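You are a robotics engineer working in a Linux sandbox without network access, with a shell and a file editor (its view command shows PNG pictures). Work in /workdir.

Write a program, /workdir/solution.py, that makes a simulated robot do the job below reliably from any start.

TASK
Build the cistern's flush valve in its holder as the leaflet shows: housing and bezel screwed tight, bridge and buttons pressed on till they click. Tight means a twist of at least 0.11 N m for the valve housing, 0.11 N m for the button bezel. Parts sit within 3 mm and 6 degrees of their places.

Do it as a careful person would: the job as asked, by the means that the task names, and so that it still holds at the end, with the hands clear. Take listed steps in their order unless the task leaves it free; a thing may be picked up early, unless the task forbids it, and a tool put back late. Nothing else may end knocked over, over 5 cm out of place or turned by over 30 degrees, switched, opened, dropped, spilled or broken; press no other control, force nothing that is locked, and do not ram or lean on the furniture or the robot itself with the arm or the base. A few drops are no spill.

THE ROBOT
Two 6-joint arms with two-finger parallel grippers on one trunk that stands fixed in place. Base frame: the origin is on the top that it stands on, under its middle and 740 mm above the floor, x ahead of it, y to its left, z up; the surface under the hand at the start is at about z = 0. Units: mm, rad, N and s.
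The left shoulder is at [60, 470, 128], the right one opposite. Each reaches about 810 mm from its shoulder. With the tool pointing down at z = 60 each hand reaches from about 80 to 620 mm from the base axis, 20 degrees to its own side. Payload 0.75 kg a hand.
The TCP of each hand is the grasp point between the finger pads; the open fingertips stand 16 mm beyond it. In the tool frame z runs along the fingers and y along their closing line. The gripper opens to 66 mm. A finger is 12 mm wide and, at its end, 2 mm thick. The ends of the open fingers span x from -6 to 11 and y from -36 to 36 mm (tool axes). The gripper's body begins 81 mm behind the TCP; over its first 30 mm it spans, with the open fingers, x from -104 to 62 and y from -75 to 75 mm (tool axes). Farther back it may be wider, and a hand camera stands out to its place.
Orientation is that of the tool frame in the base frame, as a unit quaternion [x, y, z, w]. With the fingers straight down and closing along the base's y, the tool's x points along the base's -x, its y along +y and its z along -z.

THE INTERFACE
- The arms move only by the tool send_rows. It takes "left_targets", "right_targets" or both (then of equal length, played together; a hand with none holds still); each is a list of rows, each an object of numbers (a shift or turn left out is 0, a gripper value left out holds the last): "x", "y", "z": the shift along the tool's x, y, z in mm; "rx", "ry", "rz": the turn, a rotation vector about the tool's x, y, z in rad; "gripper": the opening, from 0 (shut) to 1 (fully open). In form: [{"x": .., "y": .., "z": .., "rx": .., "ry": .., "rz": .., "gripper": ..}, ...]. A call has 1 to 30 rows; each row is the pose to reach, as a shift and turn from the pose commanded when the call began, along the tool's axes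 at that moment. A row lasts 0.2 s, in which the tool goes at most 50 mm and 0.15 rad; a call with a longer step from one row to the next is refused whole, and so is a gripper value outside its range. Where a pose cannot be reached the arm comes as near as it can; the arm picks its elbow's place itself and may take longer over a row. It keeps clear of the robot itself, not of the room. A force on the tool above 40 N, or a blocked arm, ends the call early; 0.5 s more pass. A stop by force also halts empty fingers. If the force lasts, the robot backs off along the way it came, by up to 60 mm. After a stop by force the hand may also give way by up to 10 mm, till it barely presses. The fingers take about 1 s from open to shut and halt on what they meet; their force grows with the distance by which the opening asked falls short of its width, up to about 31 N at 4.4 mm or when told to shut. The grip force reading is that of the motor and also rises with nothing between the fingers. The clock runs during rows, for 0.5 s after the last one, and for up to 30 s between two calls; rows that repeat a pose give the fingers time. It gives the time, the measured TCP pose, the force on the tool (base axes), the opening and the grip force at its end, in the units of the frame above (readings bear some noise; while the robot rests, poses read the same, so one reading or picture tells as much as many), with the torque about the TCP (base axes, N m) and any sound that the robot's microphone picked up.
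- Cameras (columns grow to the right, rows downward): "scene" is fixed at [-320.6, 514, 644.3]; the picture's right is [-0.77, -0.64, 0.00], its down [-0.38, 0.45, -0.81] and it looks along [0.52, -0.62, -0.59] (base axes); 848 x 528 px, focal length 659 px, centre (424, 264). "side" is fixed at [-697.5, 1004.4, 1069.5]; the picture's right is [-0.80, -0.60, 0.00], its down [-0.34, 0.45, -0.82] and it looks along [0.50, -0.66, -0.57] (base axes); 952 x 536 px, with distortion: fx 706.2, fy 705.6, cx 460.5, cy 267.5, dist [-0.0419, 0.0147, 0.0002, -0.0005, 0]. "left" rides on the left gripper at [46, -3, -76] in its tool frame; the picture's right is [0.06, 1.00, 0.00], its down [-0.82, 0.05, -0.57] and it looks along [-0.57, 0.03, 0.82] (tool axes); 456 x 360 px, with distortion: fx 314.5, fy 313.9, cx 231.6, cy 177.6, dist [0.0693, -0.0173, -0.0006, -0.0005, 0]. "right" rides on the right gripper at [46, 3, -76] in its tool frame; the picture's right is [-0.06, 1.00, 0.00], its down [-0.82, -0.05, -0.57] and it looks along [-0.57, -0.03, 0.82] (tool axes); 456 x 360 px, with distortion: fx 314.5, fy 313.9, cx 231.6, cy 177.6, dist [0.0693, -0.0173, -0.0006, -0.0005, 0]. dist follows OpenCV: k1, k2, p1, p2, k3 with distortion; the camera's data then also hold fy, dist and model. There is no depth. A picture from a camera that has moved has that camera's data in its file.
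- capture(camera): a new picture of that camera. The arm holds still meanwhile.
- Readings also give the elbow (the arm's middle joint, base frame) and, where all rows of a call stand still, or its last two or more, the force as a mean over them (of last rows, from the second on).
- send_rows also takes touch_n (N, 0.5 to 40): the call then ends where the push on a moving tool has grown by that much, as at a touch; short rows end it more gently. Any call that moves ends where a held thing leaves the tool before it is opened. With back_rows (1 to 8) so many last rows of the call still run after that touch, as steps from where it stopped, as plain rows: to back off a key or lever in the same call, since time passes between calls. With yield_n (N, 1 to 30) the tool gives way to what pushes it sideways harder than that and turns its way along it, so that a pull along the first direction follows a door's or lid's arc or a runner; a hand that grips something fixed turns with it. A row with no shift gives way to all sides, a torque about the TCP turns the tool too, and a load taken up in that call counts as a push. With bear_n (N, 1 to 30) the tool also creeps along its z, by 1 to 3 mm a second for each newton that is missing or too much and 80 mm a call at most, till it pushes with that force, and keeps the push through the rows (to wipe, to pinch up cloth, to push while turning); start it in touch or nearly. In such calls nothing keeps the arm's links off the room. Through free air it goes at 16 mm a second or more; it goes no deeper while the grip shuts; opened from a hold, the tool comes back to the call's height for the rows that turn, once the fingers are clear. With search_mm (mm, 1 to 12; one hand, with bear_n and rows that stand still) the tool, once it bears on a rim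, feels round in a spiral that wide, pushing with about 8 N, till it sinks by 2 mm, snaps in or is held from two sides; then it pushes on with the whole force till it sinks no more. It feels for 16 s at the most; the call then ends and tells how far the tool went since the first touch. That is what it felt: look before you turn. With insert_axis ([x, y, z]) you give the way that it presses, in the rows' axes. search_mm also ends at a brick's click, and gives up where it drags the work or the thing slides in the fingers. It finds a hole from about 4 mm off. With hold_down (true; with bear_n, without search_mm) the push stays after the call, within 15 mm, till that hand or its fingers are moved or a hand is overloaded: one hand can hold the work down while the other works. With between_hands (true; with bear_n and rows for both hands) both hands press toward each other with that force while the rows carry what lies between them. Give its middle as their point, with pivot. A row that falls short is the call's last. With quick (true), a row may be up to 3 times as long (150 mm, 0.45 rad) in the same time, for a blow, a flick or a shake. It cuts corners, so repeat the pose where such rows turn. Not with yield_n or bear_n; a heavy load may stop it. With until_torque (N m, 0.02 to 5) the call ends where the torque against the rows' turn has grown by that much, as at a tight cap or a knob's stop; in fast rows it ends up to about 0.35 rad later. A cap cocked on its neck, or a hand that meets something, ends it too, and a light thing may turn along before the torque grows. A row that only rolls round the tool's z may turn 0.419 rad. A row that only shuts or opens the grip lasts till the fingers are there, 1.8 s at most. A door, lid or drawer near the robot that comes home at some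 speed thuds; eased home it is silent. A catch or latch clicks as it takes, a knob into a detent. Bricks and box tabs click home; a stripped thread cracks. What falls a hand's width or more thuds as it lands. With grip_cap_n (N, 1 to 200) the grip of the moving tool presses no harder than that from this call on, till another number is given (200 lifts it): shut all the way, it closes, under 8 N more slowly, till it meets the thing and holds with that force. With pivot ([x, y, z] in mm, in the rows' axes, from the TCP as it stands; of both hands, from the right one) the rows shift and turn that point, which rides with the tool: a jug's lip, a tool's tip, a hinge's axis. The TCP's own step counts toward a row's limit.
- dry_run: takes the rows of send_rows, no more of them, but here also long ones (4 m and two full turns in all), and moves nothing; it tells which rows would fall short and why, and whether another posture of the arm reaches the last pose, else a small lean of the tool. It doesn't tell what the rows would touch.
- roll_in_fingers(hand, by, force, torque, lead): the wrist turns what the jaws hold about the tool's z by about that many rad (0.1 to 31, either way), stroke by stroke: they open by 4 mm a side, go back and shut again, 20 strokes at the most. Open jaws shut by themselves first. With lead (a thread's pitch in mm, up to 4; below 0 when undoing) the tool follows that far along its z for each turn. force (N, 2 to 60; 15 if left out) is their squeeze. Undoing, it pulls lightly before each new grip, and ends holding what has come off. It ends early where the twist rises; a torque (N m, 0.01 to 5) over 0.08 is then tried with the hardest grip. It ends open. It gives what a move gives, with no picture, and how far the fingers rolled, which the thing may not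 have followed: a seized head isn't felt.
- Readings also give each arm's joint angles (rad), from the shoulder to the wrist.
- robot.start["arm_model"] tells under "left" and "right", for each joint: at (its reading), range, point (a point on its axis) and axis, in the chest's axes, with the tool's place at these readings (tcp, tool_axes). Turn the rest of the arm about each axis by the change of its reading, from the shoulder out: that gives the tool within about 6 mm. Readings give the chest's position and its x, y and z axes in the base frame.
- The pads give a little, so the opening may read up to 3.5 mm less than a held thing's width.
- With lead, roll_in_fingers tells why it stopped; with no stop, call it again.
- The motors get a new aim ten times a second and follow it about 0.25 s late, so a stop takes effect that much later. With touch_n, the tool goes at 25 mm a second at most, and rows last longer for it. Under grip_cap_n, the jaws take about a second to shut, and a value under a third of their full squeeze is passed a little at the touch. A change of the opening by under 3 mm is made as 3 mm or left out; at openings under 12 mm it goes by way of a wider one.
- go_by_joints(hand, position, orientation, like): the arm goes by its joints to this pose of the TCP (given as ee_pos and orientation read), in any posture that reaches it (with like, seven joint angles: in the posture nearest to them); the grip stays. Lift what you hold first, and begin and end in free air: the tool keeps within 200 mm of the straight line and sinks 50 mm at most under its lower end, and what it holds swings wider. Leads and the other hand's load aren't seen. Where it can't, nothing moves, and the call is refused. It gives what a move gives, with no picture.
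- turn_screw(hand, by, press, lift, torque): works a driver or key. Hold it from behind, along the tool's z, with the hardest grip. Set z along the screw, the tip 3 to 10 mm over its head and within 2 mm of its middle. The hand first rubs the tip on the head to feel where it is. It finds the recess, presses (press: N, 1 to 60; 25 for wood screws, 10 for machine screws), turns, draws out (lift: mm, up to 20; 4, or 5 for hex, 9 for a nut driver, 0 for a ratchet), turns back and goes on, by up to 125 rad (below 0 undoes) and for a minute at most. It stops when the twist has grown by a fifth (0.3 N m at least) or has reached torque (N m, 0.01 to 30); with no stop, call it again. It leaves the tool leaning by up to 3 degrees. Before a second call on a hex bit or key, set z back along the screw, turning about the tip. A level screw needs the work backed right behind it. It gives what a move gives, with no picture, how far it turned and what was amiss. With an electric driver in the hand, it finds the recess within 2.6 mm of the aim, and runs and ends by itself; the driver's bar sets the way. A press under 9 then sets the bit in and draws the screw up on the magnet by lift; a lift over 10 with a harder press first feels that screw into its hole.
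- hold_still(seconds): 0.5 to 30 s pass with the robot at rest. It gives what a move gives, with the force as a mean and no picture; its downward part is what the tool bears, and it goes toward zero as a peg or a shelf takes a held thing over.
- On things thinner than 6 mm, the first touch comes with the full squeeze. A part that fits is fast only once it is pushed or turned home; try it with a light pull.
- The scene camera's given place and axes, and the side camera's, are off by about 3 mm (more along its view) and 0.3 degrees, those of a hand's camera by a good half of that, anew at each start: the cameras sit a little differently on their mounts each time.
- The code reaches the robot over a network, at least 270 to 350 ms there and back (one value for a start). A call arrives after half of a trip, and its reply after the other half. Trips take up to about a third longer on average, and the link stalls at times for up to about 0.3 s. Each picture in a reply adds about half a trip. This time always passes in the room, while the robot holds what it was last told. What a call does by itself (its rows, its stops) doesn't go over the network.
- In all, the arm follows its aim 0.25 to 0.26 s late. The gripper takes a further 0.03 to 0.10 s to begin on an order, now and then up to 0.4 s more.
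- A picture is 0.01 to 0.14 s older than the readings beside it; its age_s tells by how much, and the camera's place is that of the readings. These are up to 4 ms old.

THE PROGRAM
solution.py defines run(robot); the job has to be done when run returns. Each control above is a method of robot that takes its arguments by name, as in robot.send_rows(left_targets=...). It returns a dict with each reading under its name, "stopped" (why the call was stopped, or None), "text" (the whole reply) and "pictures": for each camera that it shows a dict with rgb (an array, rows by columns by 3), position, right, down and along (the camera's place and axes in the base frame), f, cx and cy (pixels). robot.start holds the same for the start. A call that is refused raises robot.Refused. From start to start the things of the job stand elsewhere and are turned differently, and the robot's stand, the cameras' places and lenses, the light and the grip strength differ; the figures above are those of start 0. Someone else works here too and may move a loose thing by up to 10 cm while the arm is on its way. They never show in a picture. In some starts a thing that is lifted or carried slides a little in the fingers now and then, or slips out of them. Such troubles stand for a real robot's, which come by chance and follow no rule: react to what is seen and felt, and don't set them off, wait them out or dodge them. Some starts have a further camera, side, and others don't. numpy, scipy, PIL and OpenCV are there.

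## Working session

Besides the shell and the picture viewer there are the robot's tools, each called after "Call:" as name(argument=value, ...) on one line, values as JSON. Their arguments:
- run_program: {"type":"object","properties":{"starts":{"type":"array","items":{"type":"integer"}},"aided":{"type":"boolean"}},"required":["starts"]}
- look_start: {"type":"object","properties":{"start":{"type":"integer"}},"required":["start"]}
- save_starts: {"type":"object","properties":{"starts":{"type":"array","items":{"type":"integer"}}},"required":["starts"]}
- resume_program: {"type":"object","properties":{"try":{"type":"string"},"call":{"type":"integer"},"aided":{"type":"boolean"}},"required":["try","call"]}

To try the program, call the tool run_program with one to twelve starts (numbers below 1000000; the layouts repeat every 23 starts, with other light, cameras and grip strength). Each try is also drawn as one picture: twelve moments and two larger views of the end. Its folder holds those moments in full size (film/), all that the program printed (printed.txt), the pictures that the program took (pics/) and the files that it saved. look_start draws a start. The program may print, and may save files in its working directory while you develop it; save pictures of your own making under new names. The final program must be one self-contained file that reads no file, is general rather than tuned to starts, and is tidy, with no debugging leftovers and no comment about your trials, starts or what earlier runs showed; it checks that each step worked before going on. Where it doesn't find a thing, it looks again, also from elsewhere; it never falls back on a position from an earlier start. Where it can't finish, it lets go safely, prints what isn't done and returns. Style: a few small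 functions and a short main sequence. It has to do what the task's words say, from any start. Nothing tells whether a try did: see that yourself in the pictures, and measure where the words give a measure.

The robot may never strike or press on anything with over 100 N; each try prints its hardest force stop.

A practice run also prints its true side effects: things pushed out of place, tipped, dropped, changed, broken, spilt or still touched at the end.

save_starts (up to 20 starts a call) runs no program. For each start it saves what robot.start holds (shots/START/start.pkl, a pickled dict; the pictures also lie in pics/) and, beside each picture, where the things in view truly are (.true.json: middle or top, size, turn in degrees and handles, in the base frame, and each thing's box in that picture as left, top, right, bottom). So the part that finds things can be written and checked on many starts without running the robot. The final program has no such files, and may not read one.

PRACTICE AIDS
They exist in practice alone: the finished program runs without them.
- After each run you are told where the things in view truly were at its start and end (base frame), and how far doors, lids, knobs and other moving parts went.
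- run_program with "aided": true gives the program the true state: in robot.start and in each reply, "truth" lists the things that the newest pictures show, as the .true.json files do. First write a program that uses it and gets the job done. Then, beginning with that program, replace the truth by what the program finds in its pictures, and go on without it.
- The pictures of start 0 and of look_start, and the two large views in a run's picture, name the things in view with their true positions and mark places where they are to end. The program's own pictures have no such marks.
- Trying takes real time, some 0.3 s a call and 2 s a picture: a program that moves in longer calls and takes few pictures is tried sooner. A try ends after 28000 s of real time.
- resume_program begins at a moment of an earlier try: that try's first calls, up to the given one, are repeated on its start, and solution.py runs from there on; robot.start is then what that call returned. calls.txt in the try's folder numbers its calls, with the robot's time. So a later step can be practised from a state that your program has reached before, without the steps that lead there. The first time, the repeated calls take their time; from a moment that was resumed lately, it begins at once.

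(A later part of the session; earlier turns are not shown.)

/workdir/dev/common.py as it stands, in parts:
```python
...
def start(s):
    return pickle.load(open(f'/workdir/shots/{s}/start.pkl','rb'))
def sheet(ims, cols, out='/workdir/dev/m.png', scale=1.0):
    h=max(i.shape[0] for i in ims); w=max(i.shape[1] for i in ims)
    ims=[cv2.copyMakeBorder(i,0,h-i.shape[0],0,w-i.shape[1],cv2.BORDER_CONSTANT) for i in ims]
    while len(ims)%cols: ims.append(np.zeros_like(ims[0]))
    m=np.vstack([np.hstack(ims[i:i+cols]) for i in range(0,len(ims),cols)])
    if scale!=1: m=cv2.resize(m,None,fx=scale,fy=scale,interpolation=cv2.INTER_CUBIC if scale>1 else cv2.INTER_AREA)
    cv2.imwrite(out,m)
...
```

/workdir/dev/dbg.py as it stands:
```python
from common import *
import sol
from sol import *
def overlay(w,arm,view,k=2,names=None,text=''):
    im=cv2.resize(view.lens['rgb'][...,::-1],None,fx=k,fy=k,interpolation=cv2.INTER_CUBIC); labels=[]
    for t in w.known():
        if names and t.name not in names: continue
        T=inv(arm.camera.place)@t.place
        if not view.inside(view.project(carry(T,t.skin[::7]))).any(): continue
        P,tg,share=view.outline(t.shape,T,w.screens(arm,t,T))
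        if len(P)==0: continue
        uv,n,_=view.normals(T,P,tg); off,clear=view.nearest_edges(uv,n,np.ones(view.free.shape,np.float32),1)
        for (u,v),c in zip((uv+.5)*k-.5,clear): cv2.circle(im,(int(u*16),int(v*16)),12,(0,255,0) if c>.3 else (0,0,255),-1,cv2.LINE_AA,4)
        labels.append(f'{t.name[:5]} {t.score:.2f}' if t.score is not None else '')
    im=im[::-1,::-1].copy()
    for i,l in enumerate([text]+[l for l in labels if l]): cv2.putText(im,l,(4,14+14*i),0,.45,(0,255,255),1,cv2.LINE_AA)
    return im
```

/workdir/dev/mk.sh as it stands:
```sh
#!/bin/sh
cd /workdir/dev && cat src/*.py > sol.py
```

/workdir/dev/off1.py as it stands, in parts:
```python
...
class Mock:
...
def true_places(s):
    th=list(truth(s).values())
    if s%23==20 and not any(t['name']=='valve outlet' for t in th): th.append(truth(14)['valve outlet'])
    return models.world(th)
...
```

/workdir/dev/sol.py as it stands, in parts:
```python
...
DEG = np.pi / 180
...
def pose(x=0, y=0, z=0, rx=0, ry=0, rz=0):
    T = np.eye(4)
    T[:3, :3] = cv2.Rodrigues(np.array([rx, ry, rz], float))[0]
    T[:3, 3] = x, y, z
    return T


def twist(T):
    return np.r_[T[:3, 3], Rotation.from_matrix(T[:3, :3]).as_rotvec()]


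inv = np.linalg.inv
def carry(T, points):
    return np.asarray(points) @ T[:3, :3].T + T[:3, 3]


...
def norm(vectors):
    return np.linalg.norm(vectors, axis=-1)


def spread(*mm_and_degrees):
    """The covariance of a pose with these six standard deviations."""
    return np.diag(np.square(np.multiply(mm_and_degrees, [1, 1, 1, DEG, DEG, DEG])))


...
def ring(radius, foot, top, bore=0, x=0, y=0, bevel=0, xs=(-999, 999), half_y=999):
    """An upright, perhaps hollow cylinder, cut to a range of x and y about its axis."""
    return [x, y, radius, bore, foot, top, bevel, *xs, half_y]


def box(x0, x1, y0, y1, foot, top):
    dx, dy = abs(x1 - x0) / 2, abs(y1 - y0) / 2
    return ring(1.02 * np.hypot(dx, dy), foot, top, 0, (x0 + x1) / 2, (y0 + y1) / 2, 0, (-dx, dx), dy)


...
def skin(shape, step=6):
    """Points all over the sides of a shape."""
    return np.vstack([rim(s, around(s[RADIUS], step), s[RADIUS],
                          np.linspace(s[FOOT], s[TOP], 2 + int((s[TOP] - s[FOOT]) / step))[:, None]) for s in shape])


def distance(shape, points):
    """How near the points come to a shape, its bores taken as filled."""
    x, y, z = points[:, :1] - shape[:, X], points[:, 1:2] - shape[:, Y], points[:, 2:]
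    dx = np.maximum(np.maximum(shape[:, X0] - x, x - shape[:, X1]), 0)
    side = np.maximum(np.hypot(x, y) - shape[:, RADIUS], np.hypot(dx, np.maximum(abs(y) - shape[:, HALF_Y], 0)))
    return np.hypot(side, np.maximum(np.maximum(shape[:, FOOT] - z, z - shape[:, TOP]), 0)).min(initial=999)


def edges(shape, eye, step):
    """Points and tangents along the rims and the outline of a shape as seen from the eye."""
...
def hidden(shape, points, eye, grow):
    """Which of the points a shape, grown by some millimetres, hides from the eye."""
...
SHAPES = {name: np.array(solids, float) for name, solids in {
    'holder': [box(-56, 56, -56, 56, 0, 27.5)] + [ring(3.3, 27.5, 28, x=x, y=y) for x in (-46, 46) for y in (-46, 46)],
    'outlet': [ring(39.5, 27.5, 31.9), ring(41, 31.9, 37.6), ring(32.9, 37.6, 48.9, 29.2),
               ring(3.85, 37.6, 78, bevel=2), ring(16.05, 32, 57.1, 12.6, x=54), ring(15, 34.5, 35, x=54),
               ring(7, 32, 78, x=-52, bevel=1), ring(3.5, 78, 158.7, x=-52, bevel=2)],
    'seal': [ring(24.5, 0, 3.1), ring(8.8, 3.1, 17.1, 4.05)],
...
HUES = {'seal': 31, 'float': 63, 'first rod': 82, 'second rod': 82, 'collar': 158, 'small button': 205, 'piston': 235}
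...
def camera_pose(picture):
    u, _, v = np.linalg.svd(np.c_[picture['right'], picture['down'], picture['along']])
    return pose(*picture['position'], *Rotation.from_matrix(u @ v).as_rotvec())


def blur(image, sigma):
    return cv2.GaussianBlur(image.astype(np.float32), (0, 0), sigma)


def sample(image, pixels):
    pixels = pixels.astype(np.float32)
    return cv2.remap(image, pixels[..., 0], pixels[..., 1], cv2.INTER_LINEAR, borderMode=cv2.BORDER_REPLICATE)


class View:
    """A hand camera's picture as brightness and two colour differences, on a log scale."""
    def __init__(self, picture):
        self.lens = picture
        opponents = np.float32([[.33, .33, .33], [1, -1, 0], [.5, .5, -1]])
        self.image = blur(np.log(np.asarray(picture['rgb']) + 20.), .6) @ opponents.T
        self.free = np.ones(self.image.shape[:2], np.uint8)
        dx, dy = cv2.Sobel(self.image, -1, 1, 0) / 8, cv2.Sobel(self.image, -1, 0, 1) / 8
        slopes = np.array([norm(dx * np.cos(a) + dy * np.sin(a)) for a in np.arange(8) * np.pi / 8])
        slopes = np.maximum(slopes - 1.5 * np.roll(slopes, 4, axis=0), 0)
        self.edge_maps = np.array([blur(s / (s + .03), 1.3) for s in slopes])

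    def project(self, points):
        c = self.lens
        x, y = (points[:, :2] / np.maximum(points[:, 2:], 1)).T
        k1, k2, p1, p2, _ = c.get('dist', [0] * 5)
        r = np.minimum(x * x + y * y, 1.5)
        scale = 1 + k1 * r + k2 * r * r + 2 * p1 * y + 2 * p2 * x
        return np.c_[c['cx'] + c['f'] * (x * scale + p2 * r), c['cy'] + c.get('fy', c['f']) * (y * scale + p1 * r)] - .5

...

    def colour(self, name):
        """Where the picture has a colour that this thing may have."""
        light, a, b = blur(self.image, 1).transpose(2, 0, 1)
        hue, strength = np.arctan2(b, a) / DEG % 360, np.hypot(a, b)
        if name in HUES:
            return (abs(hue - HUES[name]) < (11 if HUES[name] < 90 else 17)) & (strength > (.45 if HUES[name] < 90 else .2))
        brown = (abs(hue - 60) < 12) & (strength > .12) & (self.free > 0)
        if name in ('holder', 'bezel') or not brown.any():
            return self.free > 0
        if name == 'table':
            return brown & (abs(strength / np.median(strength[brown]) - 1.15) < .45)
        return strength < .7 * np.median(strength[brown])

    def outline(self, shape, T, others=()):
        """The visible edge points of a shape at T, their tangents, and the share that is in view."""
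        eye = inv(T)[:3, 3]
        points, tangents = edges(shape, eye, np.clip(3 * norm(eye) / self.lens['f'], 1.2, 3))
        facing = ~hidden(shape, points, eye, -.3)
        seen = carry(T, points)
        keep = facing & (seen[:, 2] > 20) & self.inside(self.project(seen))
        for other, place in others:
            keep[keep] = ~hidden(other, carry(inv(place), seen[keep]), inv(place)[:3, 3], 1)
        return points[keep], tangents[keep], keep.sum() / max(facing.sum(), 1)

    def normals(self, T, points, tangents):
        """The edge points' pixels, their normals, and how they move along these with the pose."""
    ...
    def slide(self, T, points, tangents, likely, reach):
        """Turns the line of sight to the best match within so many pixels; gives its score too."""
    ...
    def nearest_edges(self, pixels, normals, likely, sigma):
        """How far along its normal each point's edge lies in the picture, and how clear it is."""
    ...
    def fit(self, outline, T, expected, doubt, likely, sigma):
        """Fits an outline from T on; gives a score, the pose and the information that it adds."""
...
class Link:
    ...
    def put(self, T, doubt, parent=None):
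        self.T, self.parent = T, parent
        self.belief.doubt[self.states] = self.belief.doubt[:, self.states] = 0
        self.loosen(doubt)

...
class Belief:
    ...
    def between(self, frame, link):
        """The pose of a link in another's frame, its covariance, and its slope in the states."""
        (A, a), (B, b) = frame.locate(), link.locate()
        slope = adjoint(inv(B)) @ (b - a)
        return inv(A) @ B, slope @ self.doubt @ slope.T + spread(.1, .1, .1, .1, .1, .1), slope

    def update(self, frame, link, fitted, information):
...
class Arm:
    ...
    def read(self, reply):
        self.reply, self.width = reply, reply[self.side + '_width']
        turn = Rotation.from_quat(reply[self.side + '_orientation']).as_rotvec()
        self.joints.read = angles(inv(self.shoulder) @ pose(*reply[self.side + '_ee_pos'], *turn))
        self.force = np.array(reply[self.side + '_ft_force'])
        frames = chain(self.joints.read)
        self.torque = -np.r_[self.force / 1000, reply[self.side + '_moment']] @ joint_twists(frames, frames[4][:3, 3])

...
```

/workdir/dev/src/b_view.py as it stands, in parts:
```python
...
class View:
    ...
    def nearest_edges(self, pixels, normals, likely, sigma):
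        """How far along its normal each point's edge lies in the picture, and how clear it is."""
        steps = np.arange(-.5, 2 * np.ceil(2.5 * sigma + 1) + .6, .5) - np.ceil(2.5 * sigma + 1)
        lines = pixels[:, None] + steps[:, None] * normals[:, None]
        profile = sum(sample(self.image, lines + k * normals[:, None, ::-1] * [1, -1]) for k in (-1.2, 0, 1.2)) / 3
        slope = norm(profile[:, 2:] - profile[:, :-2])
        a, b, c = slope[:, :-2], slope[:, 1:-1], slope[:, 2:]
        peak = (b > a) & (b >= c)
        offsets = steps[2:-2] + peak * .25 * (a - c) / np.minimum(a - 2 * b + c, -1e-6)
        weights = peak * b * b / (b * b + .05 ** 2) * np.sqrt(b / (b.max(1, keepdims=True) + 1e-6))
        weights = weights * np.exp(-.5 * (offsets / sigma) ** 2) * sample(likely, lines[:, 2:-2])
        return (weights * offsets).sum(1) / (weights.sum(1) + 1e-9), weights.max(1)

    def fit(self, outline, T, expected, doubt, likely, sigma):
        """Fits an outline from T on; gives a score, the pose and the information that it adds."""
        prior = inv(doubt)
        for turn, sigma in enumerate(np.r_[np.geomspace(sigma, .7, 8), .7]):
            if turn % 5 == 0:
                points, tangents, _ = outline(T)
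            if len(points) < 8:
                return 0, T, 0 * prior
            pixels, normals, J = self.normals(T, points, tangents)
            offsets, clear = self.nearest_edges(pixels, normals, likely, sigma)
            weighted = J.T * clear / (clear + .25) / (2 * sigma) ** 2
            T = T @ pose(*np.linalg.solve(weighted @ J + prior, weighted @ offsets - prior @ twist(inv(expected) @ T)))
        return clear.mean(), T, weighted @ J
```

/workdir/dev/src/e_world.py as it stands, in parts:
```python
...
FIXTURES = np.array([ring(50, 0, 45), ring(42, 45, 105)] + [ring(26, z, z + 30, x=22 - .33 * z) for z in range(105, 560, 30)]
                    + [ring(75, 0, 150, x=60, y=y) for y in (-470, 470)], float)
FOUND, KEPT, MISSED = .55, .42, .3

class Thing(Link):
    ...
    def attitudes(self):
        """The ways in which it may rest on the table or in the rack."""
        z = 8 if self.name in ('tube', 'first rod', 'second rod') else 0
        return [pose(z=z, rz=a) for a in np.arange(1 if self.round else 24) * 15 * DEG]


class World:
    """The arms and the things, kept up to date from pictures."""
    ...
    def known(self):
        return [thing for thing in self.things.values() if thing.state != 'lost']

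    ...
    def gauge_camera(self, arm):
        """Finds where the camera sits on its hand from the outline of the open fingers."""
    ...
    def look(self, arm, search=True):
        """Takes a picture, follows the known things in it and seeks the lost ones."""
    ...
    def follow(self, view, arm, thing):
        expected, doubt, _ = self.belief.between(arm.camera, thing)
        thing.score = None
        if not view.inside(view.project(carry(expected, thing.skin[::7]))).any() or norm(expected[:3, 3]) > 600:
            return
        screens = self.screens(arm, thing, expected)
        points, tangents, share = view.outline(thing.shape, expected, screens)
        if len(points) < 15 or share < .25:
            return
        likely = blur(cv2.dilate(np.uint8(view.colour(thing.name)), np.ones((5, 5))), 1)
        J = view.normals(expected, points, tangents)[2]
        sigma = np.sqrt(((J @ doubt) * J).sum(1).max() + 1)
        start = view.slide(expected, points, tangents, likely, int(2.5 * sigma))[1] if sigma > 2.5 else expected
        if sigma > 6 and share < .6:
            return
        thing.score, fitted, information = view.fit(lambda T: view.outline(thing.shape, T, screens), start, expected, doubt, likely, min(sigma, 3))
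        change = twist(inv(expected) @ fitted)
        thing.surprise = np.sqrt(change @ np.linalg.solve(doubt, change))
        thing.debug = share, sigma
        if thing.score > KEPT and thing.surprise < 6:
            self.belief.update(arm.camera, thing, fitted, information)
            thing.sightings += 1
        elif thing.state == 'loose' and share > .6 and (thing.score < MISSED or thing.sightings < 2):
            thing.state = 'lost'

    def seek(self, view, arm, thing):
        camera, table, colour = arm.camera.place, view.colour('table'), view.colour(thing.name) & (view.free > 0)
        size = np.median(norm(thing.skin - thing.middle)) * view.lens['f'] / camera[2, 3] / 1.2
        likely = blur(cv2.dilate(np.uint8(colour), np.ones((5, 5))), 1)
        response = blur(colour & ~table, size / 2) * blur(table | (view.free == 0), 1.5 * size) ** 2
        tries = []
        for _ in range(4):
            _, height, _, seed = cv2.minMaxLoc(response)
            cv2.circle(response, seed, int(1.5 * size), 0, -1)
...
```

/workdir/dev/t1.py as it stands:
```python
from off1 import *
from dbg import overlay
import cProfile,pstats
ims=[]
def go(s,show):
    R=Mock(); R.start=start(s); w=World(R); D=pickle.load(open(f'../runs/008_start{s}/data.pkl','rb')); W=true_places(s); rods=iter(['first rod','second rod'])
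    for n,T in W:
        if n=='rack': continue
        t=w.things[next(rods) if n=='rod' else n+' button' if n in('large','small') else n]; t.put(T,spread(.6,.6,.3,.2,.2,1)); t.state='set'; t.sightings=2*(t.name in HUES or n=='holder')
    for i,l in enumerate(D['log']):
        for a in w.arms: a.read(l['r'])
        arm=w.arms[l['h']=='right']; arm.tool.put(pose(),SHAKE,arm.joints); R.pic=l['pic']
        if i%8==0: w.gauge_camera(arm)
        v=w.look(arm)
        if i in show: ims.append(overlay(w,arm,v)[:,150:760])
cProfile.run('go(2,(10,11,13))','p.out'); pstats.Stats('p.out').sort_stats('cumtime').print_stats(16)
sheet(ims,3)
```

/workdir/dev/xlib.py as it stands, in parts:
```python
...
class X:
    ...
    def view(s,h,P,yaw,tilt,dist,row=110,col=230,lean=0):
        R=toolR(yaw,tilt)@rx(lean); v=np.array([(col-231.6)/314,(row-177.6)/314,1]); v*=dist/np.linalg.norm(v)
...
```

View /workdir/dev/m.png

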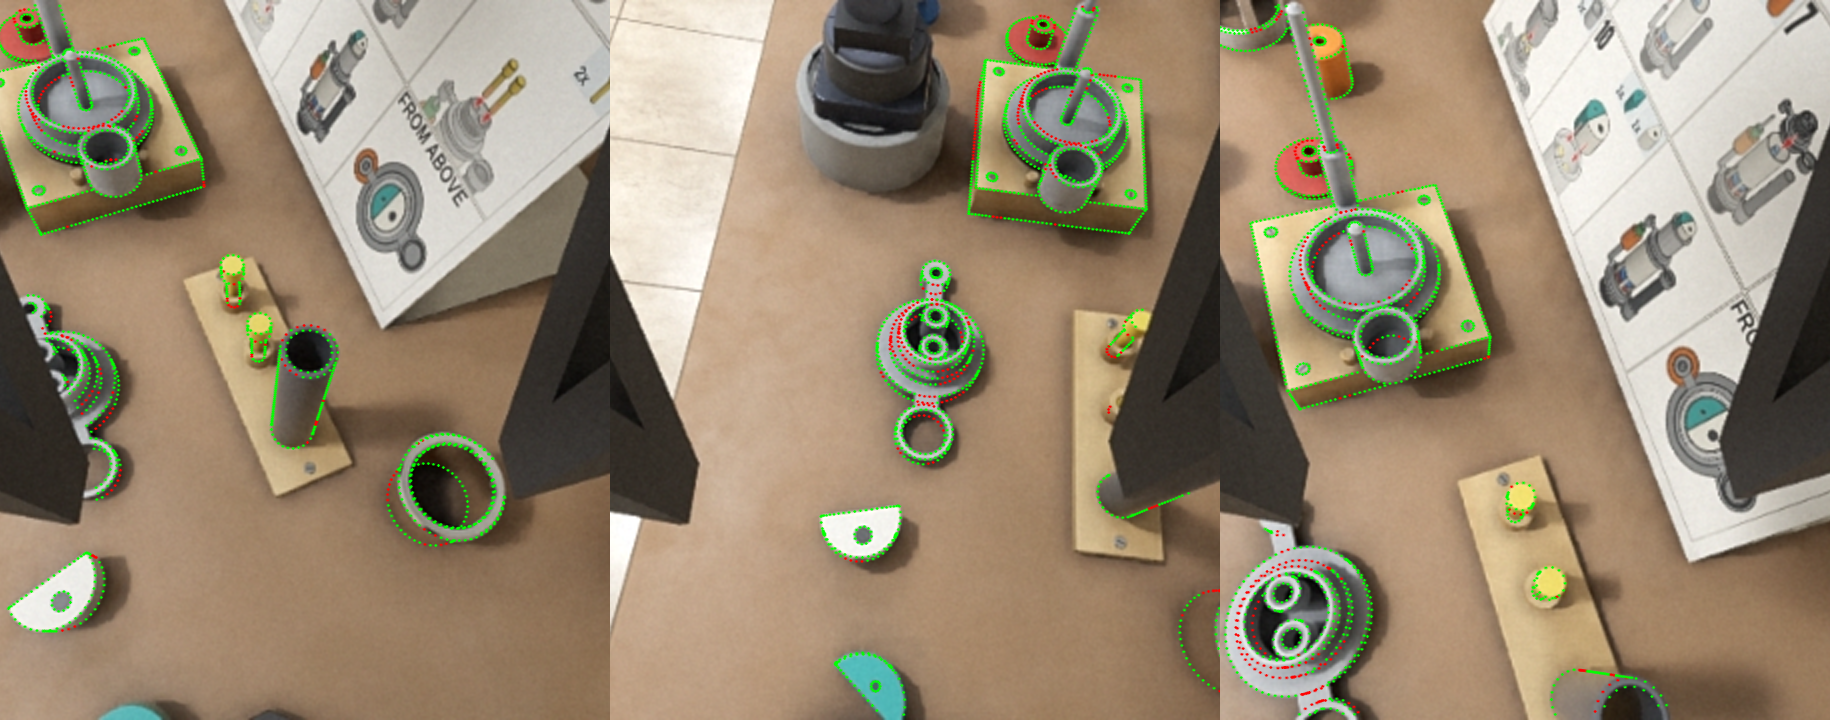

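```bash
cd /workdir/dev && export OMP_NUM_THREADS=1 && cat > t2.py <<'E'
from sol import *
S=SHAPES['outlet']; eye=np.array([200,30,350.]); P,t=edges(S,eye,3); k=P[:,0]<-44; print(k.sum(),(~hidden(S,P,eye,-.3))[k].sum())
E
python3 t2.py; sed -i 's/^cProfile.*/go(2,(10,11,13))/; s/ims.append(overlay(w,arm,v)\[:,150:760\])/ims.append(overlay(w,arm,v,3)[:700,225:825]); ims2.append(np.uint8(255*np.dstack([v.colour("bridge"),v.colour("table"),v.colour("first rod")]))[::-1,::-1]); print({n:round(t.score,2) for n,t in w.things.items() if t.score is not None})/; s/^ims=\[\]/ims=[];ims2=[]/; s/sheet(ims,3)/sheet(ims+ims2,3); cv2.imwrite("m.png",cv2.imread("m.png")[:1060])/' t1.py; python3 t1.py
```

```text
121 107
{'holder': np.float64(0.81), 'outlet': np.float64(0.62), 'seal': np.float64(0.71), 'tube': np.float64(0.5), 'bridge': np.float64(0.65), 'first rod': np.float64(0.47), 'second rod': np.float64(0.48), 'bezel': np.float64(0.71), 'large button': np.float64(0.77)}
{'holder': np.float64(0.68), 'outlet': np.float64(0.63), 'seal': np.float64(0.7), 'tube': np.float64(0.24), 'bridge': np.float64(0.6), 'first rod': np.float64(0.42), 'bezel': np.float64(0.65), 'large button': np.float64(0.8), 'small button': np.float64(0.82)}
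{'holder': np.float64(0.79), 'outlet': np.float64(0.64), 'seal': np.float64(0.69), 'housing': np.float64(0.47), 'tube': np.float64(0.39), 'float': np.float64(0.75), 'bridge': np.float64(0.56), 'first rod': np.float64(0.57), 'second rod': np.float64(0.67)}
```

View /workdir/dev/m.png

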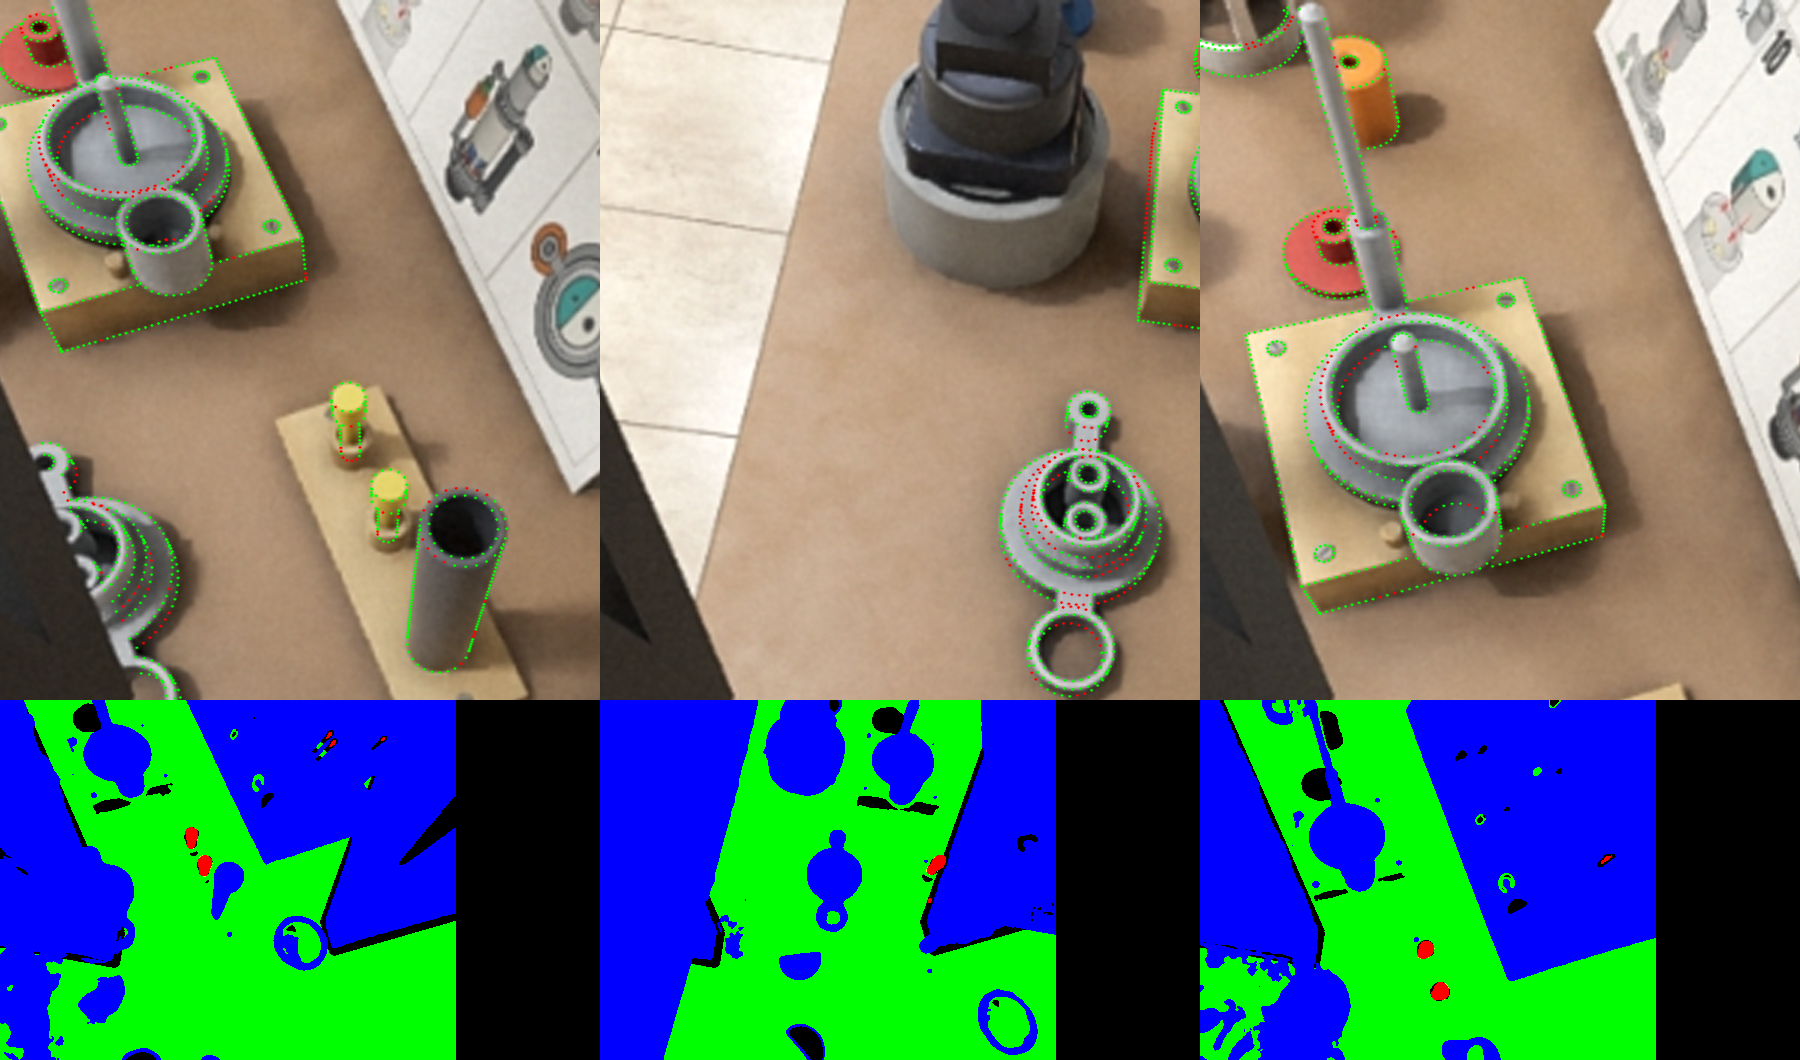

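```bash
cd /workdir/dev && export OMP_NUM_THREADS=1 && python3 - <<'E'
import re
p='src/b_view.py'; s=open(p).read()
a=s.index('    def colour(self, name):'); b=s.index('    def outline(')
s=s[:a]+'''    def colour(self, name):
        """Where the picture has a colour that this thing may have."""
        if name not in HUES:
            return self.free > 0
        warm = HUES[name] < 90
        return (abs(self.hue - HUES[name]) < (11 if warm else 17)) & (self.chroma > (.45 if warm else .2)) & (self.free > 0)

    def likely(self, name):
        """Where an edge of this thing may lie."""
        return blur(cv2.dilate(np.uint8(self.colour(name)), np.ones((5, 5))), 1)

    def table(self):
        brown = (abs(self.hue - 60) < 12) & (self.chroma > .12) & (self.free > 0)
        return brown & (abs(self.chroma / np.median(np.r_[self.chroma[brown], .3]) - 1.15) < .45)

'''+s[b:]
s=s.replace('''        dx, dy = cv2.Sobel''','''        self.chroma, self.hue = cv2.cartToPolar(*cv2.split(blur(self.image, 1))[1:], angleInDegrees=True)
        dx, dy = cv2.Sobel''')
open(p,'w').write(s)
p='src/a_geo.py'; s=open(p).read()
s=s.replace("return np.linalg.norm(vectors, axis=-1)","return np.sqrt(np.einsum('...i,...i', vectors, vectors))")
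open(p,'w').write(s)
p='src/e_world.py'; s=open(p).read()
s=s.replace("likely = blur(cv2.dilate(np.uint8(view.colour(thing.name)), np.ones((5, 5))), 1)","likely = view.likely(thing.name)")
a=s.index('    def seek(')
s=s[:a]+'''    def seeds(self, view, arm, thing):
        """Lines of sight to patches of the thing's colour and size that lie on the open table."""
        camera, table = arm.camera.place, view.table()
        size = np.median(norm(thing.skin - thing.middle)) * view.lens['f'] / camera[2, 3] / 1.2
        patches = np.uint8(view.colour(thing.name) & ~table)
        for each in self.known():
            seen = carry(inv(camera) @ each.place, each.skin[::3])
            if seen[:, 2].min() > 20 and HUES.get(each.name) == HUES.get(thing.name) and each.name != 'holder':
                cv2.fillConvexPoly(patches, cv2.convexHull(np.int32(view.project(seen))), 0)
        response = (blur(patches, size / 2) - blur(patches, 1.5 * size)) * blur(table | (view.free == 0), 1.5 * size) ** 2
        for _ in range(6):
            _, height, _, seed = cv2.minMaxLoc(response)
            cv2.circle(response, seed, int(1.5 * size), 0, -1)
            if height > .03:
                yield np.r_[np.subtract(seed, [view.lens['cx'], view.lens['cy']]), view.lens['f']], int(.7 * size) + 2

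    def rest(self, arm, thing, attitude, sight):
        """The thing's place on a line of sight, or None where it cannot stand."""
        camera, middle = arm.camera.place, carry(attitude, thing.middle)
        ray = camera[:3, :3] @ sight
        x, y, _ = spot = camera[:3, 3] + ray * (middle[2] - camera[2, 3]) / min(ray[2], -1e-6)
        taken = any(norm(carry(each.T, each.middle)[:2] - spot[:2]) < 25 for each in self.known() if not each.parent)
        if -95 < x < 450 and abs(y) < 560 and norm(spot - camera[:3, 3]) < 520 and not taken and distance(FIXTURES, spot[None]):
            return pose(*spot - middle) @ attitude

    def seek(self, view, arm, thing):
        likely, camera, tries = view.likely(thing.name), inv(arm.camera.place), []
        for (sight, reach), attitude in itertools.product(self.seeds(view, arm, thing), thing.attitudes()):
            place = self.rest(arm, thing, attitude, sight)
            points, tangents, share = view.outline(thing.shape, camera @ place) if place is not None else (0, 0, 0)
            if share > .7:
                score, slid = view.slide(camera @ place, points, tangents, likely, reach)
                place = self.rest(arm, thing, attitude, carry(slid, thing.middle))
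                tries += [(score, place)] * (place is not None)
        best = FOUND, None
        for coarse, place in sorted(tries, key=lambda t: -t[0])[:4]:
            thing.put(place, spread(40, 40, .3, .2, .2, .1 if thing.round else 15))
            T, doubt, _ = self.belief.between(arm.camera, thing)
            screens = self.screens(arm, thing, T)
            if view.outline(thing.shape, T, screens)[2] > .7:
                score, fitted, information = view.fit(lambda T: view.outline(thing.shape, T, screens), T, T, doubt, likely, 2.5)
                HOOK(view, arm, thing, coarse, score, fitted, screens)
                best = max(best, (score, place, fitted, information), key=lambda b: b[0])
        if best[1] is not None:
            thing.put(best[1], spread(40, 40, .3, .2, .2, .1 if thing.round else 15))
            self.belief.update(arm.camera, thing, *best[2:])
            thing.state, thing.score, thing.sightings = 'loose', best[0], 1


def HOOK(*a): pass
'''
open(p,'w').write(s)
E
./mk.sh; cat > off2.py <<'E'
from off1 import *
import sol
out=[]
def hook(view,arm,thing,coarse,score,T,screens):
    P,t,share=view.outline(thing.shape,T,screens); uv,n,_=view.normals(T,P,t); lk=view.likely(thing.name)
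    k='rod' if 'rod' in thing.name else thing.name.split()[0]; Pl=arm.camera.place@T
    Tt=min([T for n_,T in W if n_==k],key=lambda T:norm((T-Pl)[:3,3])); d=norm((Tt-Pl)[:2,3]); ang=0 if thing.round else abs(twist(inv(Tt)@Pl)[5])/DEG
    dx,dy=cv2.Sobel(view.image,-1,1,0)/8,cv2.Sobel(view.image,-1,0,1)/8
    gx,gy=sample(dx,uv[None])[0],sample(dy,uv[None])[0]; g=norm(gx*n[:,:1]+gy*n[:,1:]); o=norm(gx*n[:,1:]-gy*n[:,:1]); l=sample(lk,uv[None])[0]
    off,clear=view.nearest_edges(uv,n,lk,1.0); al=g*g/(g*g+9*o*o+1e-5)
    out.append((s,i,thing.name,d<40 and ang<12,d,ang,[coarse,score,(clear*al).mean(),(np.sqrt(clear)*al).mean(),(al*l).mean()],Pl[:2,3]))
sol.HOOK=hook; sol.FOUND=2
for s in map(int,sys.argv[2:]):
    R=Mock(); R.start=start(s); w=World(R); D=pickle.load(open(f'../runs/008_start{s}/data.pkl','rb')); W=true_places(s)
    for i,l in enumerate(D['log']):
        for a in w.arms: a.read(l['r'])
        arm=w.arms[l['h']=='right']; R.pic=l['pic']
        if i%8==0: w.gauge_camera(arm)
        w.look(arm)
pickle.dump(out,open(sys.argv[1],'wb'))
E
(python3 off2.py o1.pkl 1 2 3 4 6 & python3 off2.py o2.pkl 8 10 14 20 21; wait); cat > t2.py <<'E'
from common import *
np.set_printoptions(precision=2,suppress=True,linewidth=200)
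O=pickle.load(open('o1.pkl','rb'))+pickle.load(open('o2.pkl','rb'))
for n in sorted({o[2] for o in O}):
    best={}
    for o in O:
        if o[2]==n and o[3] and o[6][2]>best.get(o[:2],[0]*5)[2]: best[o[:2]]=o[6]
    T=np.array(list(best.values())); F=np.array([o[6] for o in O if o[2]==n and o[4]>40]+[[0]*5])
    per=np.array([np.max([v for k,v in best.items() if k[0]==s]+[[0]*5],0) for s in {o[0] for o in O}])
    print(f'{n:13s}',len(T),'true p10',np.percentile(T,10,axis=0),'worst start',per.min(0),len(F),'false p90',np.percentile(F,90,axis=0),'max',F.max(0))
E
python3 t2.py
```

```text
bezel         25 true p10 [0.48 0.56 0.53 0.62 0.73] worst start [0.56 0.57 0.55 0.65 0.78] 369 false p90 [0.42 0.39 0.36 0.43 0.62] max [0.51 0.48 0.47 0.53 0.76]
bridge        18 true p10 [0.34 0.43 0.32 0.39 0.53] worst start [0. 0. 0. 0. 0.] 481 false p90 [0.31 0.25 0.19 0.26 0.43] max [0.35 0.36 0.26 0.32 0.5 ]
collar        28 true p10 [0.29 0.64 0.53 0.61 0.63] worst start [0.39 0.65 0.59 0.67 0.74] 1 false p90 [0. 0. 0. 0. 0.] max [0 0 0 0 0]
first rod     64 true p10 [0.18 0.43 0.22 0.26 0.29] worst start [0.28 0.55 0.35 0.41 0.46] 10 false p90 [0.26 0.58 0.34 0.37 0.41] max [0.28 0.58 0.34 0.39 0.43]
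float         47 true p10 [0.2  0.64 0.57 0.64 0.7 ] worst start [0.54 0.78 0.7  0.77 0.86] 199 false p90 [0.21 0.28 0.18 0.23 0.28] max [0.49 0.69 0.61 0.68 0.78]
housing       18 true p10 [0.26 0.41 0.43 0.52 0.69] worst start [0. 0. 0. 0. 0.] 359 false p90 [0.3  0.27 0.2  0.27 0.44] max [0.49 0.44 0.39 0.47 0.61]
large button  15 true p10 [0.38 0.74 0.64 0.67 0.72] worst start [0. 0. 0. 0. 0.] 491 false p90 [0.39 0.48 0.37 0.43 0.54] max [0.46 0.64 0.56 0.58 0.66]
outlet        68 true p10 [0.37 0.42 0.38 0.47 0.64] worst start [0.45 0.52 0.45 0.54 0.68] 232 false p90 [0.31 0.26 0.22 0.29 0.47] max [0.44 0.61 0.51 0.59 0.71]
piston        44 true p10 [0.2  0.61 0.53 0.6  0.62] worst start [0.47 0.65 0.59 0.65 0.71] 4 false p90 [0.1  0.1  0.08 0.1  0.13] max [0.11 0.11 0.08 0.1  0.14]
seal          55 true p10 [0.26 0.63 0.57 0.65 0.74] worst start [0.54 0.67 0.65 0.72 0.83] 7 false p90 [0.36 0.53 0.42 0.48 0.54] max [0.39 0.55 0.46 0.52 0.59]
second rod    64 true p10 [0.18 0.43 0.22 0.26 0.29] worst start [0.28 0.55 0.35 0.41 0.46] 10 false p90 [0.26 0.58 0.34 0.37 0.41] max [0.28 0.58 0.34 0.39 0.43]
small button  22 true p10 [0.25 0.55 0.46 0.55 0.54] worst start [0.35 0.67 0.56 0.63 0.69] 9 false p90 [0.32 0.39 0.25 0.28 0.33] max [0.37 0.42 0.27 0.3  0.35]
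tube          22 true p10 [0.32 0.37 0.32 0.37 0.51] worst start [0.4  0.65 0.58 0.67 0.82] 375 false p90 [0.32 0.41 0.31 0.36 0.49] max [0.53 0.68 0.61 0.66 0.79]
```

```bash
cd /workdir/dev && export OMP_NUM_THREADS=1 && cat > t2.py <<'E'
from common import *
np.set_printoptions(precision=2,suppress=True,linewidth=200)
O=pickle.load(open('o1.pkl','rb'))+pickle.load(open('o2.pkl','rb'))
for n in ('bridge','housing','large button','tube','outlet','bezel','float'):
    print(n)
    print('  true',{s:[f'{i}:{max(o[6][3] for o in O if o[:3]==(s,i,n) and o[4]<60 and o[5]<12):.2f}' for i in range(16) if any(o[:3]==(s,i,n) and o[4]<60 and o[5]<12 for o in O)] for s in sorted({o[0] for o in O})}.__repr__().replace("'",'') if n not in('outlet','float') else '')
    print('  false',[(o[0],o[1],int(o[4]),round(float(o[6][3]),2),o[7].astype(int).tolist()) for o in sorted([o for o in O if o[2]==n and o[4]>60],key=lambda o:-o[6][3])[:7]])
E
python3 t2.py
```

```text
bridge
  true {1: [10:0.59], 2: [5:0.47, 6:0.47], 3: [], 4: [5:0.49, 6:0.55], 6: [1:0.27, 7:0.55, 14:0.48], 8: [6:0.49, 11:0.55, 12:0.59], 10: [6:0.31, 13:0.45, 14:0.43], 14: [6:0.51], 20: [], 21: [4:0.51, 5:0.50, 6:0.49, 12:0.15]}
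  false [(1, 9, 206, 0.32, [143, -331]), (8, 15, 195, 0.3, [212, -271]), (2, 10, 212, 0.3, [216, -303]), (8, 9, 196, 0.29, [215, -268]), (2, 10, 212, 0.29, [217, -303]), (4, 10, 296, 0.29, [199, -373]), (2, 9, 208, 0.29, [222, -290])]
housing
  true {1: [], 2: [1:0.65, 2:0.64, 3:0.64], 3: [9:0.61, 15:0.56], 4: [3:0.61], 6: [9:0.67, 15:0.67], 8: [], 10: [8:0.65, 9:0.59], 14: [2:0.66, 3:0.65, 4:0.53, 14:0.53], 20: [2:0.65, 3:0.64], 21: [2:0.50, 3:0.23]}
  false [(1, 10, 628, 0.47, [151, -328]), (4, 9, 695, 0.45, [204, -362]), (1, 9, 632, 0.43, [144, -334]), (6, 1, 610, 0.41, [159, 323]), (20, 9, 685, 0.4, [208, -397]), (21, 10, 619, 0.38, [149, -299]), (3, 2, 643, 0.38, [40, 318])]
large button
  true {1: [], 2: [11:0.86], 3: [2:0.69, 7:0.79], 4: [10:0.73, 11:0.81], 6: [1:0.66, 7:0.76], 8: [11:0.68, 12:0.78], 10: [2:0.69, 7:0.81], 14: [], 20: [10:0.76, 11:0.77], 21: [11:0.63, 12:0.84]}
  false [(2, 13, 345, 0.58, [365, -204]), (1, 15, 222, 0.57, [204, -242]), (10, 3, 110, 0.54, [119, 124]), (10, 3, 110, 0.54, [119, 124]), (10, 2, 107, 0.53, [120, 128]), (10, 3, 96, 0.53, [135, 131]), (10, 14, 105, 0.53, [102, 145])]
tube
  true {1: [10:0.68, 13:0.15, 15:0.35], 2: [8:0.23, 10:0.68, 12:0.12, 15:0.16], 3: [2:0.76, 3:0.12, 4:0.16, 5:0.41], 4: [10:0.67, 13:0.34, 15:0.22], 6: [2:0.75, 3:0.35, 4:0.15], 8: [10:0.65, 13:0.70, 15:0.75], 10: [2:0.75, 3:0.75, 5:0.73, 14:0.66], 14: [9:0.31, 10:0.67, 11:0.69], 20: [10:0.68, 11:0.69], 21: [10:0.63, 13:0.59, 15:0.69]}
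  false [(6, 15, 489, 0.66, [197, -242]), (2, 5, 435, 0.63, [156, 193]), (21, 5, 386, 0.63, [156, 194]), (1, 5, 451, 0.61, [113, 206]), (20, 12, 185, 0.56, [4, -207]), (20, 5, 461, 0.54, [112, 166]), (1, 6, 262, 0.49, [103, 12])]
outlet
  true 
  false [(10, 9, 313, 0.31, [293, -387]), (3, 15, 307, 0.31, [283, -285]), (3, 15, 306, 0.3, [282, -285]), (10, 9, 310, 0.3, [289, -385]), (10, 9, 314, 0.3, [290, -390]), (10, 9, 311, 0.3, [291, -386]), (10, 8, 305, 0.29, [290, -380])]
bezel
  true {1: [9:0.70, 10:0.20], 2: [8:0.17, 9:0.65, 10:0.73], 3: [2:0.68, 3:0.67], 4: [8:0.67, 9:0.65, 10:0.70], 6: [1:0.64, 2:0.68, 3:0.77], 8: [8:0.69, 9:0.68, 10:0.72, 15:0.57], 10: [2:0.67, 3:0.64], 14: [8:0.71, 9:0.67, 10:0.71], 20: [8:0.61, 9:0.69], 21: [9:0.64, 10:0.58, 11:0.65]}
  false [(21, 4, 503, 0.53, [85, 205]), (8, 5, 455, 0.5, [126, 183]), (10, 15, 527, 0.5, [217, -235]), (14, 5, 497, 0.49, [157, 121]), (1, 5, 496, 0.49, [199, 160]), (6, 13, 486, 0.48, [103, -148]), (8, 4, 458, 0.48, [108, 183])]
float
  true 
  false [(10, 14, 345, 0.33, [115, 75]), (10, 13, 353, 0.33, [116, 84]), (10, 14, 390, 0.3, [115, 121]), (6, 6, 281, 0.29, [124, 41]), (6, 5, 279, 0.28, [124, 40]), (6, 2, 282, 0.28, [125, 44]), (10, 5, 208, 0.27, [126, -60])]
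```

```bash
cd /workdir/dev && export OMP_NUM_THREADS=1 && python3 - <<'E'
p='src/b_view.py'; s=open(p).read()
a=s.index('    def colour(self, name):'); b=s.index('    def outline(')
s=s[:a]+'''    def colour(self, name):
        """Where the picture has a colour that this thing may have."""
        hue = HUES.get(name, 60)
        tinted = abs(self.hue - hue) < (11 if hue < 90 else 17)
        if name in HUES:
            return np.uint8(tinted & (self.chroma > (.45 if hue < 90 else .2))) & self.free
        return np.uint8((self.chroma < .2 + .2 * tinted) | (name == 'holder')) & self.free

    def likely(self, name):
        """Where an edge of this thing may lie."""
        return blur(cv2.dilate(self.colour(name), np.ones((5, 5) if name in HUES else (3, 3))), 1)

'''+s[b:]
a=s.index('        profile = sum('); b=s.index('        return (weights * offsets)')
s=s[:a]+'''        left, middle, right = (sample(self.image, lines + k * normals[:, None, ::-1] * [1, -1]) for k in (-1.2, 0, 1.2))
        profile, askew = (left + middle + right) / 3, norm(left - right)[:, 2:-2]
        slope = norm(profile[:, 2:] - profile[:, :-2]) + 1e-6
        a, b, c = slope[:, :-2], slope[:, 1:-1], slope[:, 2:]
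        peak = (b > a) & (b >= c)
        offsets = steps[2:-2] + peak * .25 * (a - c) / np.minimum(a - 2 * b + c, -1e-6)
        weights = peak * b * b / (b * b + askew ** 2 + .03 ** 2) * (b / b.max(1, keepdims=True)) ** .3
        weights = weights * np.exp(-.5 * (offsets / sigma) ** 2) * sample(likely, lines[:, 2:-2])
'''+s[b:]
s=s.replace("np.r_[np.geomspace(sigma, .7, 8), .7]","np.r_[np.geomspace(sigma, .8, 8), .8]")
open(p,'w').write(s)
p='src/e_world.py'; s=open(p).read()
s=s.replace("camera, table = arm.camera.place, view.table()","camera, table = arm.camera.place, (abs(view.hue - 60) < 20) & (view.chroma > .11)")
s=s.replace("patches = np.uint8(view.colour(thing.name) & ~table)","patches = cv2.erode(view.free, np.ones((5, 5))) * view.colour(thing.name) * np.maximum(view.edge_maps.max(0), thing.name in HUES)")
s=s.replace("(blur(patches, size / 2) - blur(patches, 1.5 * size)) * blur(table | (view.free == 0), 1.5 * size) ** 2","(blur(patches, .6 * size) - .7 * blur(patches, 1.5 * size)) * blur(table | (view.free == 0), 1.5 * size)")
s=s.replace("int(.7 * size) + 2","int(size)").replace("FOUND, KEPT, MISSED = .55, .42, .3","FOUND, KEPT, MISSED = .48, .38, .28")
open(p,'w').write(s)
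E
./mk.sh; (python3 off1.py 1 2 3 4 6 > o1.txt & python3 off1.py 8 10 14 20 21 > o2.txt; wait); cat o1.txt o2.txt | cut -c1-330
```

```text
== 1 42s ['gauge 0.72', 'gauge 0.80'] [array([ 3.4, -1.2, -3.6]), array([ 2.4,  1. , -0.3])]
   holde:10[0,2,0] outle:10[-1,1,0] seal:6[0,1,0] pisto:6[0,1,0] housi:3[0,1,0] tube:4[0,2,0] float:8[-1,2,0] colla:3[0,1,0] bridg:4[0,1,0] first:2[0,2,0] secon:0LOST bezel:3[0,1,0] large:1[0,2,0] small:3[0,2,0]
== 2 36s ['gauge 0.65', 'gauge 0.59', '15:-second rod'] [array([-2.2, -0.2,  3.6]), array([-2.4, -0.1,  1.1])]
   holde:10[0,-2,0] outle:10[0,-1,0] seal:11[1,-2,0] pisto:5[1,-2,0] housi:6[2,-2,0] tube:4[-1,-2,0] float:7[1,-3,0] colla:3[3,-3,0] bridg:3[-1,-2,0] first:2[-1,-2,0] secon:1LOST bezel:4[-2,-1,0] large:1[-1,-1,0] small:1[-1,-1,0]
== 3 23s ['gauge 0.86', 'gauge 0.77', '12:-first rod', '12:-second rod'] [array([ 1.5, -0.9,  1.1]), array([ 0.9,  1.5, -3.4])]
   holde:10[-1,0,0] outle:8[0,1,0] seal:4[0,2,0] pisto:7[-1,1,0] housi:4[-1,1,0] tube:3[1,0,0] float:4[-1,1,0] colla:3[-1,2,0] bridg:6[0,-1,0] first:2LOST secon:2LOST bezel:1[0,0,0] large:6[1,-1,0] small:3[1,-1,0]
== 4 22s ['gauge 0.75', '0:false large button 0.66 [193.5 450.6]', 'gauge 0.78'] [array([-0.4,  1.9,  1. ]), array([-1.6, -0.7, -3.7])]
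   holde:10[-2,-1,0] outle:10[-3,0,0] seal:7[-3,-1,0] pisto:11[-3,-1,0] housi:3[-3,-2,0] tube:4[-2,-1,0] float:7[-3,-1,0] colla:6[-3,-1,0] bridg:6[-2,-1,1] first:0LOST secon:0LOST bezel:3[-2,0,0] large:1[128,696,-123] small:1[-2,-1,0]
== 6 38s ['gauge 0.83', '1:-small button', 'gauge 0.83', '10:false large button 0.53 [101.9  16.6]', '11:-large button', '14:false large button 0.55 [101.4  -1.4]'] [array([0.9, 0.6, 0.3]), array([-1. , -2.5, -1.1])]
   holde:10[3,1,0] outle:8[4,2,0] seal:8[4,1,0] pisto:7[4,1,0] housi:3[5,2,0] tube:6[2,1,0] float:5[5,2,0] colla:2[6,1,0] bridg:9[3,2,0] first:3[2,1,0] secon:0LOST bezel:3[2,1,0] large:1[-222,-224,-129] small:1[2,3,0]
== 8 31s ['gauge 0.80', '0:false large button 0.50 [187.6 459.4]', 'gauge 0.73'] [array([-1.4,  2.3,  3.1]), array([ 2. ,  0.8, -0.2])]
   holde:10[-7,2,0] outle:10[-7,2,0] seal:8[-7,2,0] pisto:9[-7,2,0] housi:4[-7,2,0] tube:5[-6,3,0] float:4[-7,1,0] colla:3[-8,2,0] bridg:8[-6,3,0] first:0LOST secon:0LOST bezel:6[-6,3,0] large:2[200,607,-105] small:2[-6,3,-1]
== 10 52s ['gauge 0.79', 'gauge 0.81'] [array([-0.2,  0.9, -0.5]), array([-0.4,  1.2, -0.5])]
   holde:8[-4,-1,0] outle:7[-4,-2,0] seal:7[-4,-1,0] pisto:4[-4,-1,0] housi:3[-4,0,0] tube:9[-3,-2,0] float:3[-4,-1,0] colla:3[-4,-1,0] bridg:5[-4,-2,0] first:3[-3,-2,0] secon:0LOST bezel:4[-3,-1,0] large:4[-3,-2,0] small:6[-3,-1,-1]
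== 14 31s ['gauge 0.77', 'gauge 0.66'] [array([-2.2, -0.8,  3.6]), array([-3.1,  1.5, -1.3])]
   holde:10[-2,-2,0] outle:10[-2,-3,0] seal:10[-1,-3,0] pisto:4[-1,-2,0] housi:7[0,-2,0] tube:2[-3,-3,0] float:7[0,-3,0] colla:4[1,-3,0] bridg:4[-3,-2,0] first:0LOST secon:0LOST bezel:3[-4,-3,0] large:0LOST small:3[-4,-2,-1]
== 20 38s ['gauge 0.73', 'gauge 0.74'] [array([ 1.4, -0.4, -2.4]), array([-4.4, -1. ,  3.2])]
   holde:10[5,-2,0] outle:10[5,-2,0] seal:9[5,-2,0] pisto:7[5,-3,0] housi:4[5,-3,0] tube:2[6,-2,0] float:8[4,-3,0] colla:4[6,-3,0] bridg:3[5,-2,0] first:2[5,-2,0] secon:0LOST bezel:3[6,-3,0] large:1[5,-1,-1] small:2[5,-2,0]
== 21 27s ['gauge 0.72', 'gauge 0.71'] [array([-0.6, -0.3,  2.5]), array([ 1.2, -0.9,  1.6])]
   holde:10[1,2,0] outle:10[1,2,0] seal:7[1,1,0] pisto:3[1,1,0] housi:2[0,0,0] tube:5[2,2,0] float:7[0,2,0] colla:1[1,0,0] bridg:7[1,2,0] first:0LOST secon:0LOST bezel:3[2,2,0] large:3[2,2,-1] small:1[2,2,0]
```

```bash
cd /workdir/dev && export OMP_NUM_THREADS=1 && cat > t1.py <<'E'
from common import *
import vis
from sol import *
ims=[]
F=np.array([ring(50,0,45),ring(42,45,105),ring(100,0,20,x=60,y=-470),ring(55,20,80,x=60,y=-470),ring(50,80,150,x=60,y=-470),box(-90,0,-530,-410,0,65),ring(100,0,20,x=60,y=470),ring(55,20,80,x=60,y=470),ring(50,80,150,x=60,y=470),box(-90,0,530,410,0,65)]+[ring(26,z,z+30,x=22-.33*z) for z in range(105,560,30)],float)
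def show(c,C,cen,k,half):
    v=View(c); im=cv2.resize((255*(c['rgb'][...,::-1]/255.)**.55).astype(np.uint8),None,fx=k,fy=k,interpolation=cv2.INTER_CUBIC)
    P,t,_=v.outline(F,C)
    for u,w in (v.project(carry(C,P))+.5)*k: cv2.circle(im,(int(u),int(w)),1,(0,255,0),-1)
    u,w=(v.project(carry(C,[cen]))[0]*k); return cv2.getRectSubPix(im,(2*half,2*half),(u,w))
c=start(0)['pictures']['scene']; ims.append(show(c,inv(camera_pose(c)),[20,-440,60],2.5,280))
c=start(0)['pictures']['side']; ims.append(show(c,inv(camera_pose(c)),[40,470,60],3,280))
c=pickle.load(open('../runs/008_start2/data.pkl','rb'))['log'][6]['pic']; ims.append(show(c,pose(ry=-.03)@inv(camera_pose(c)),[40,-470,20],4,280)[::-1,::-1])
sheet(ims,3)
E
python3 t1.py
```

```text
(no output)
```

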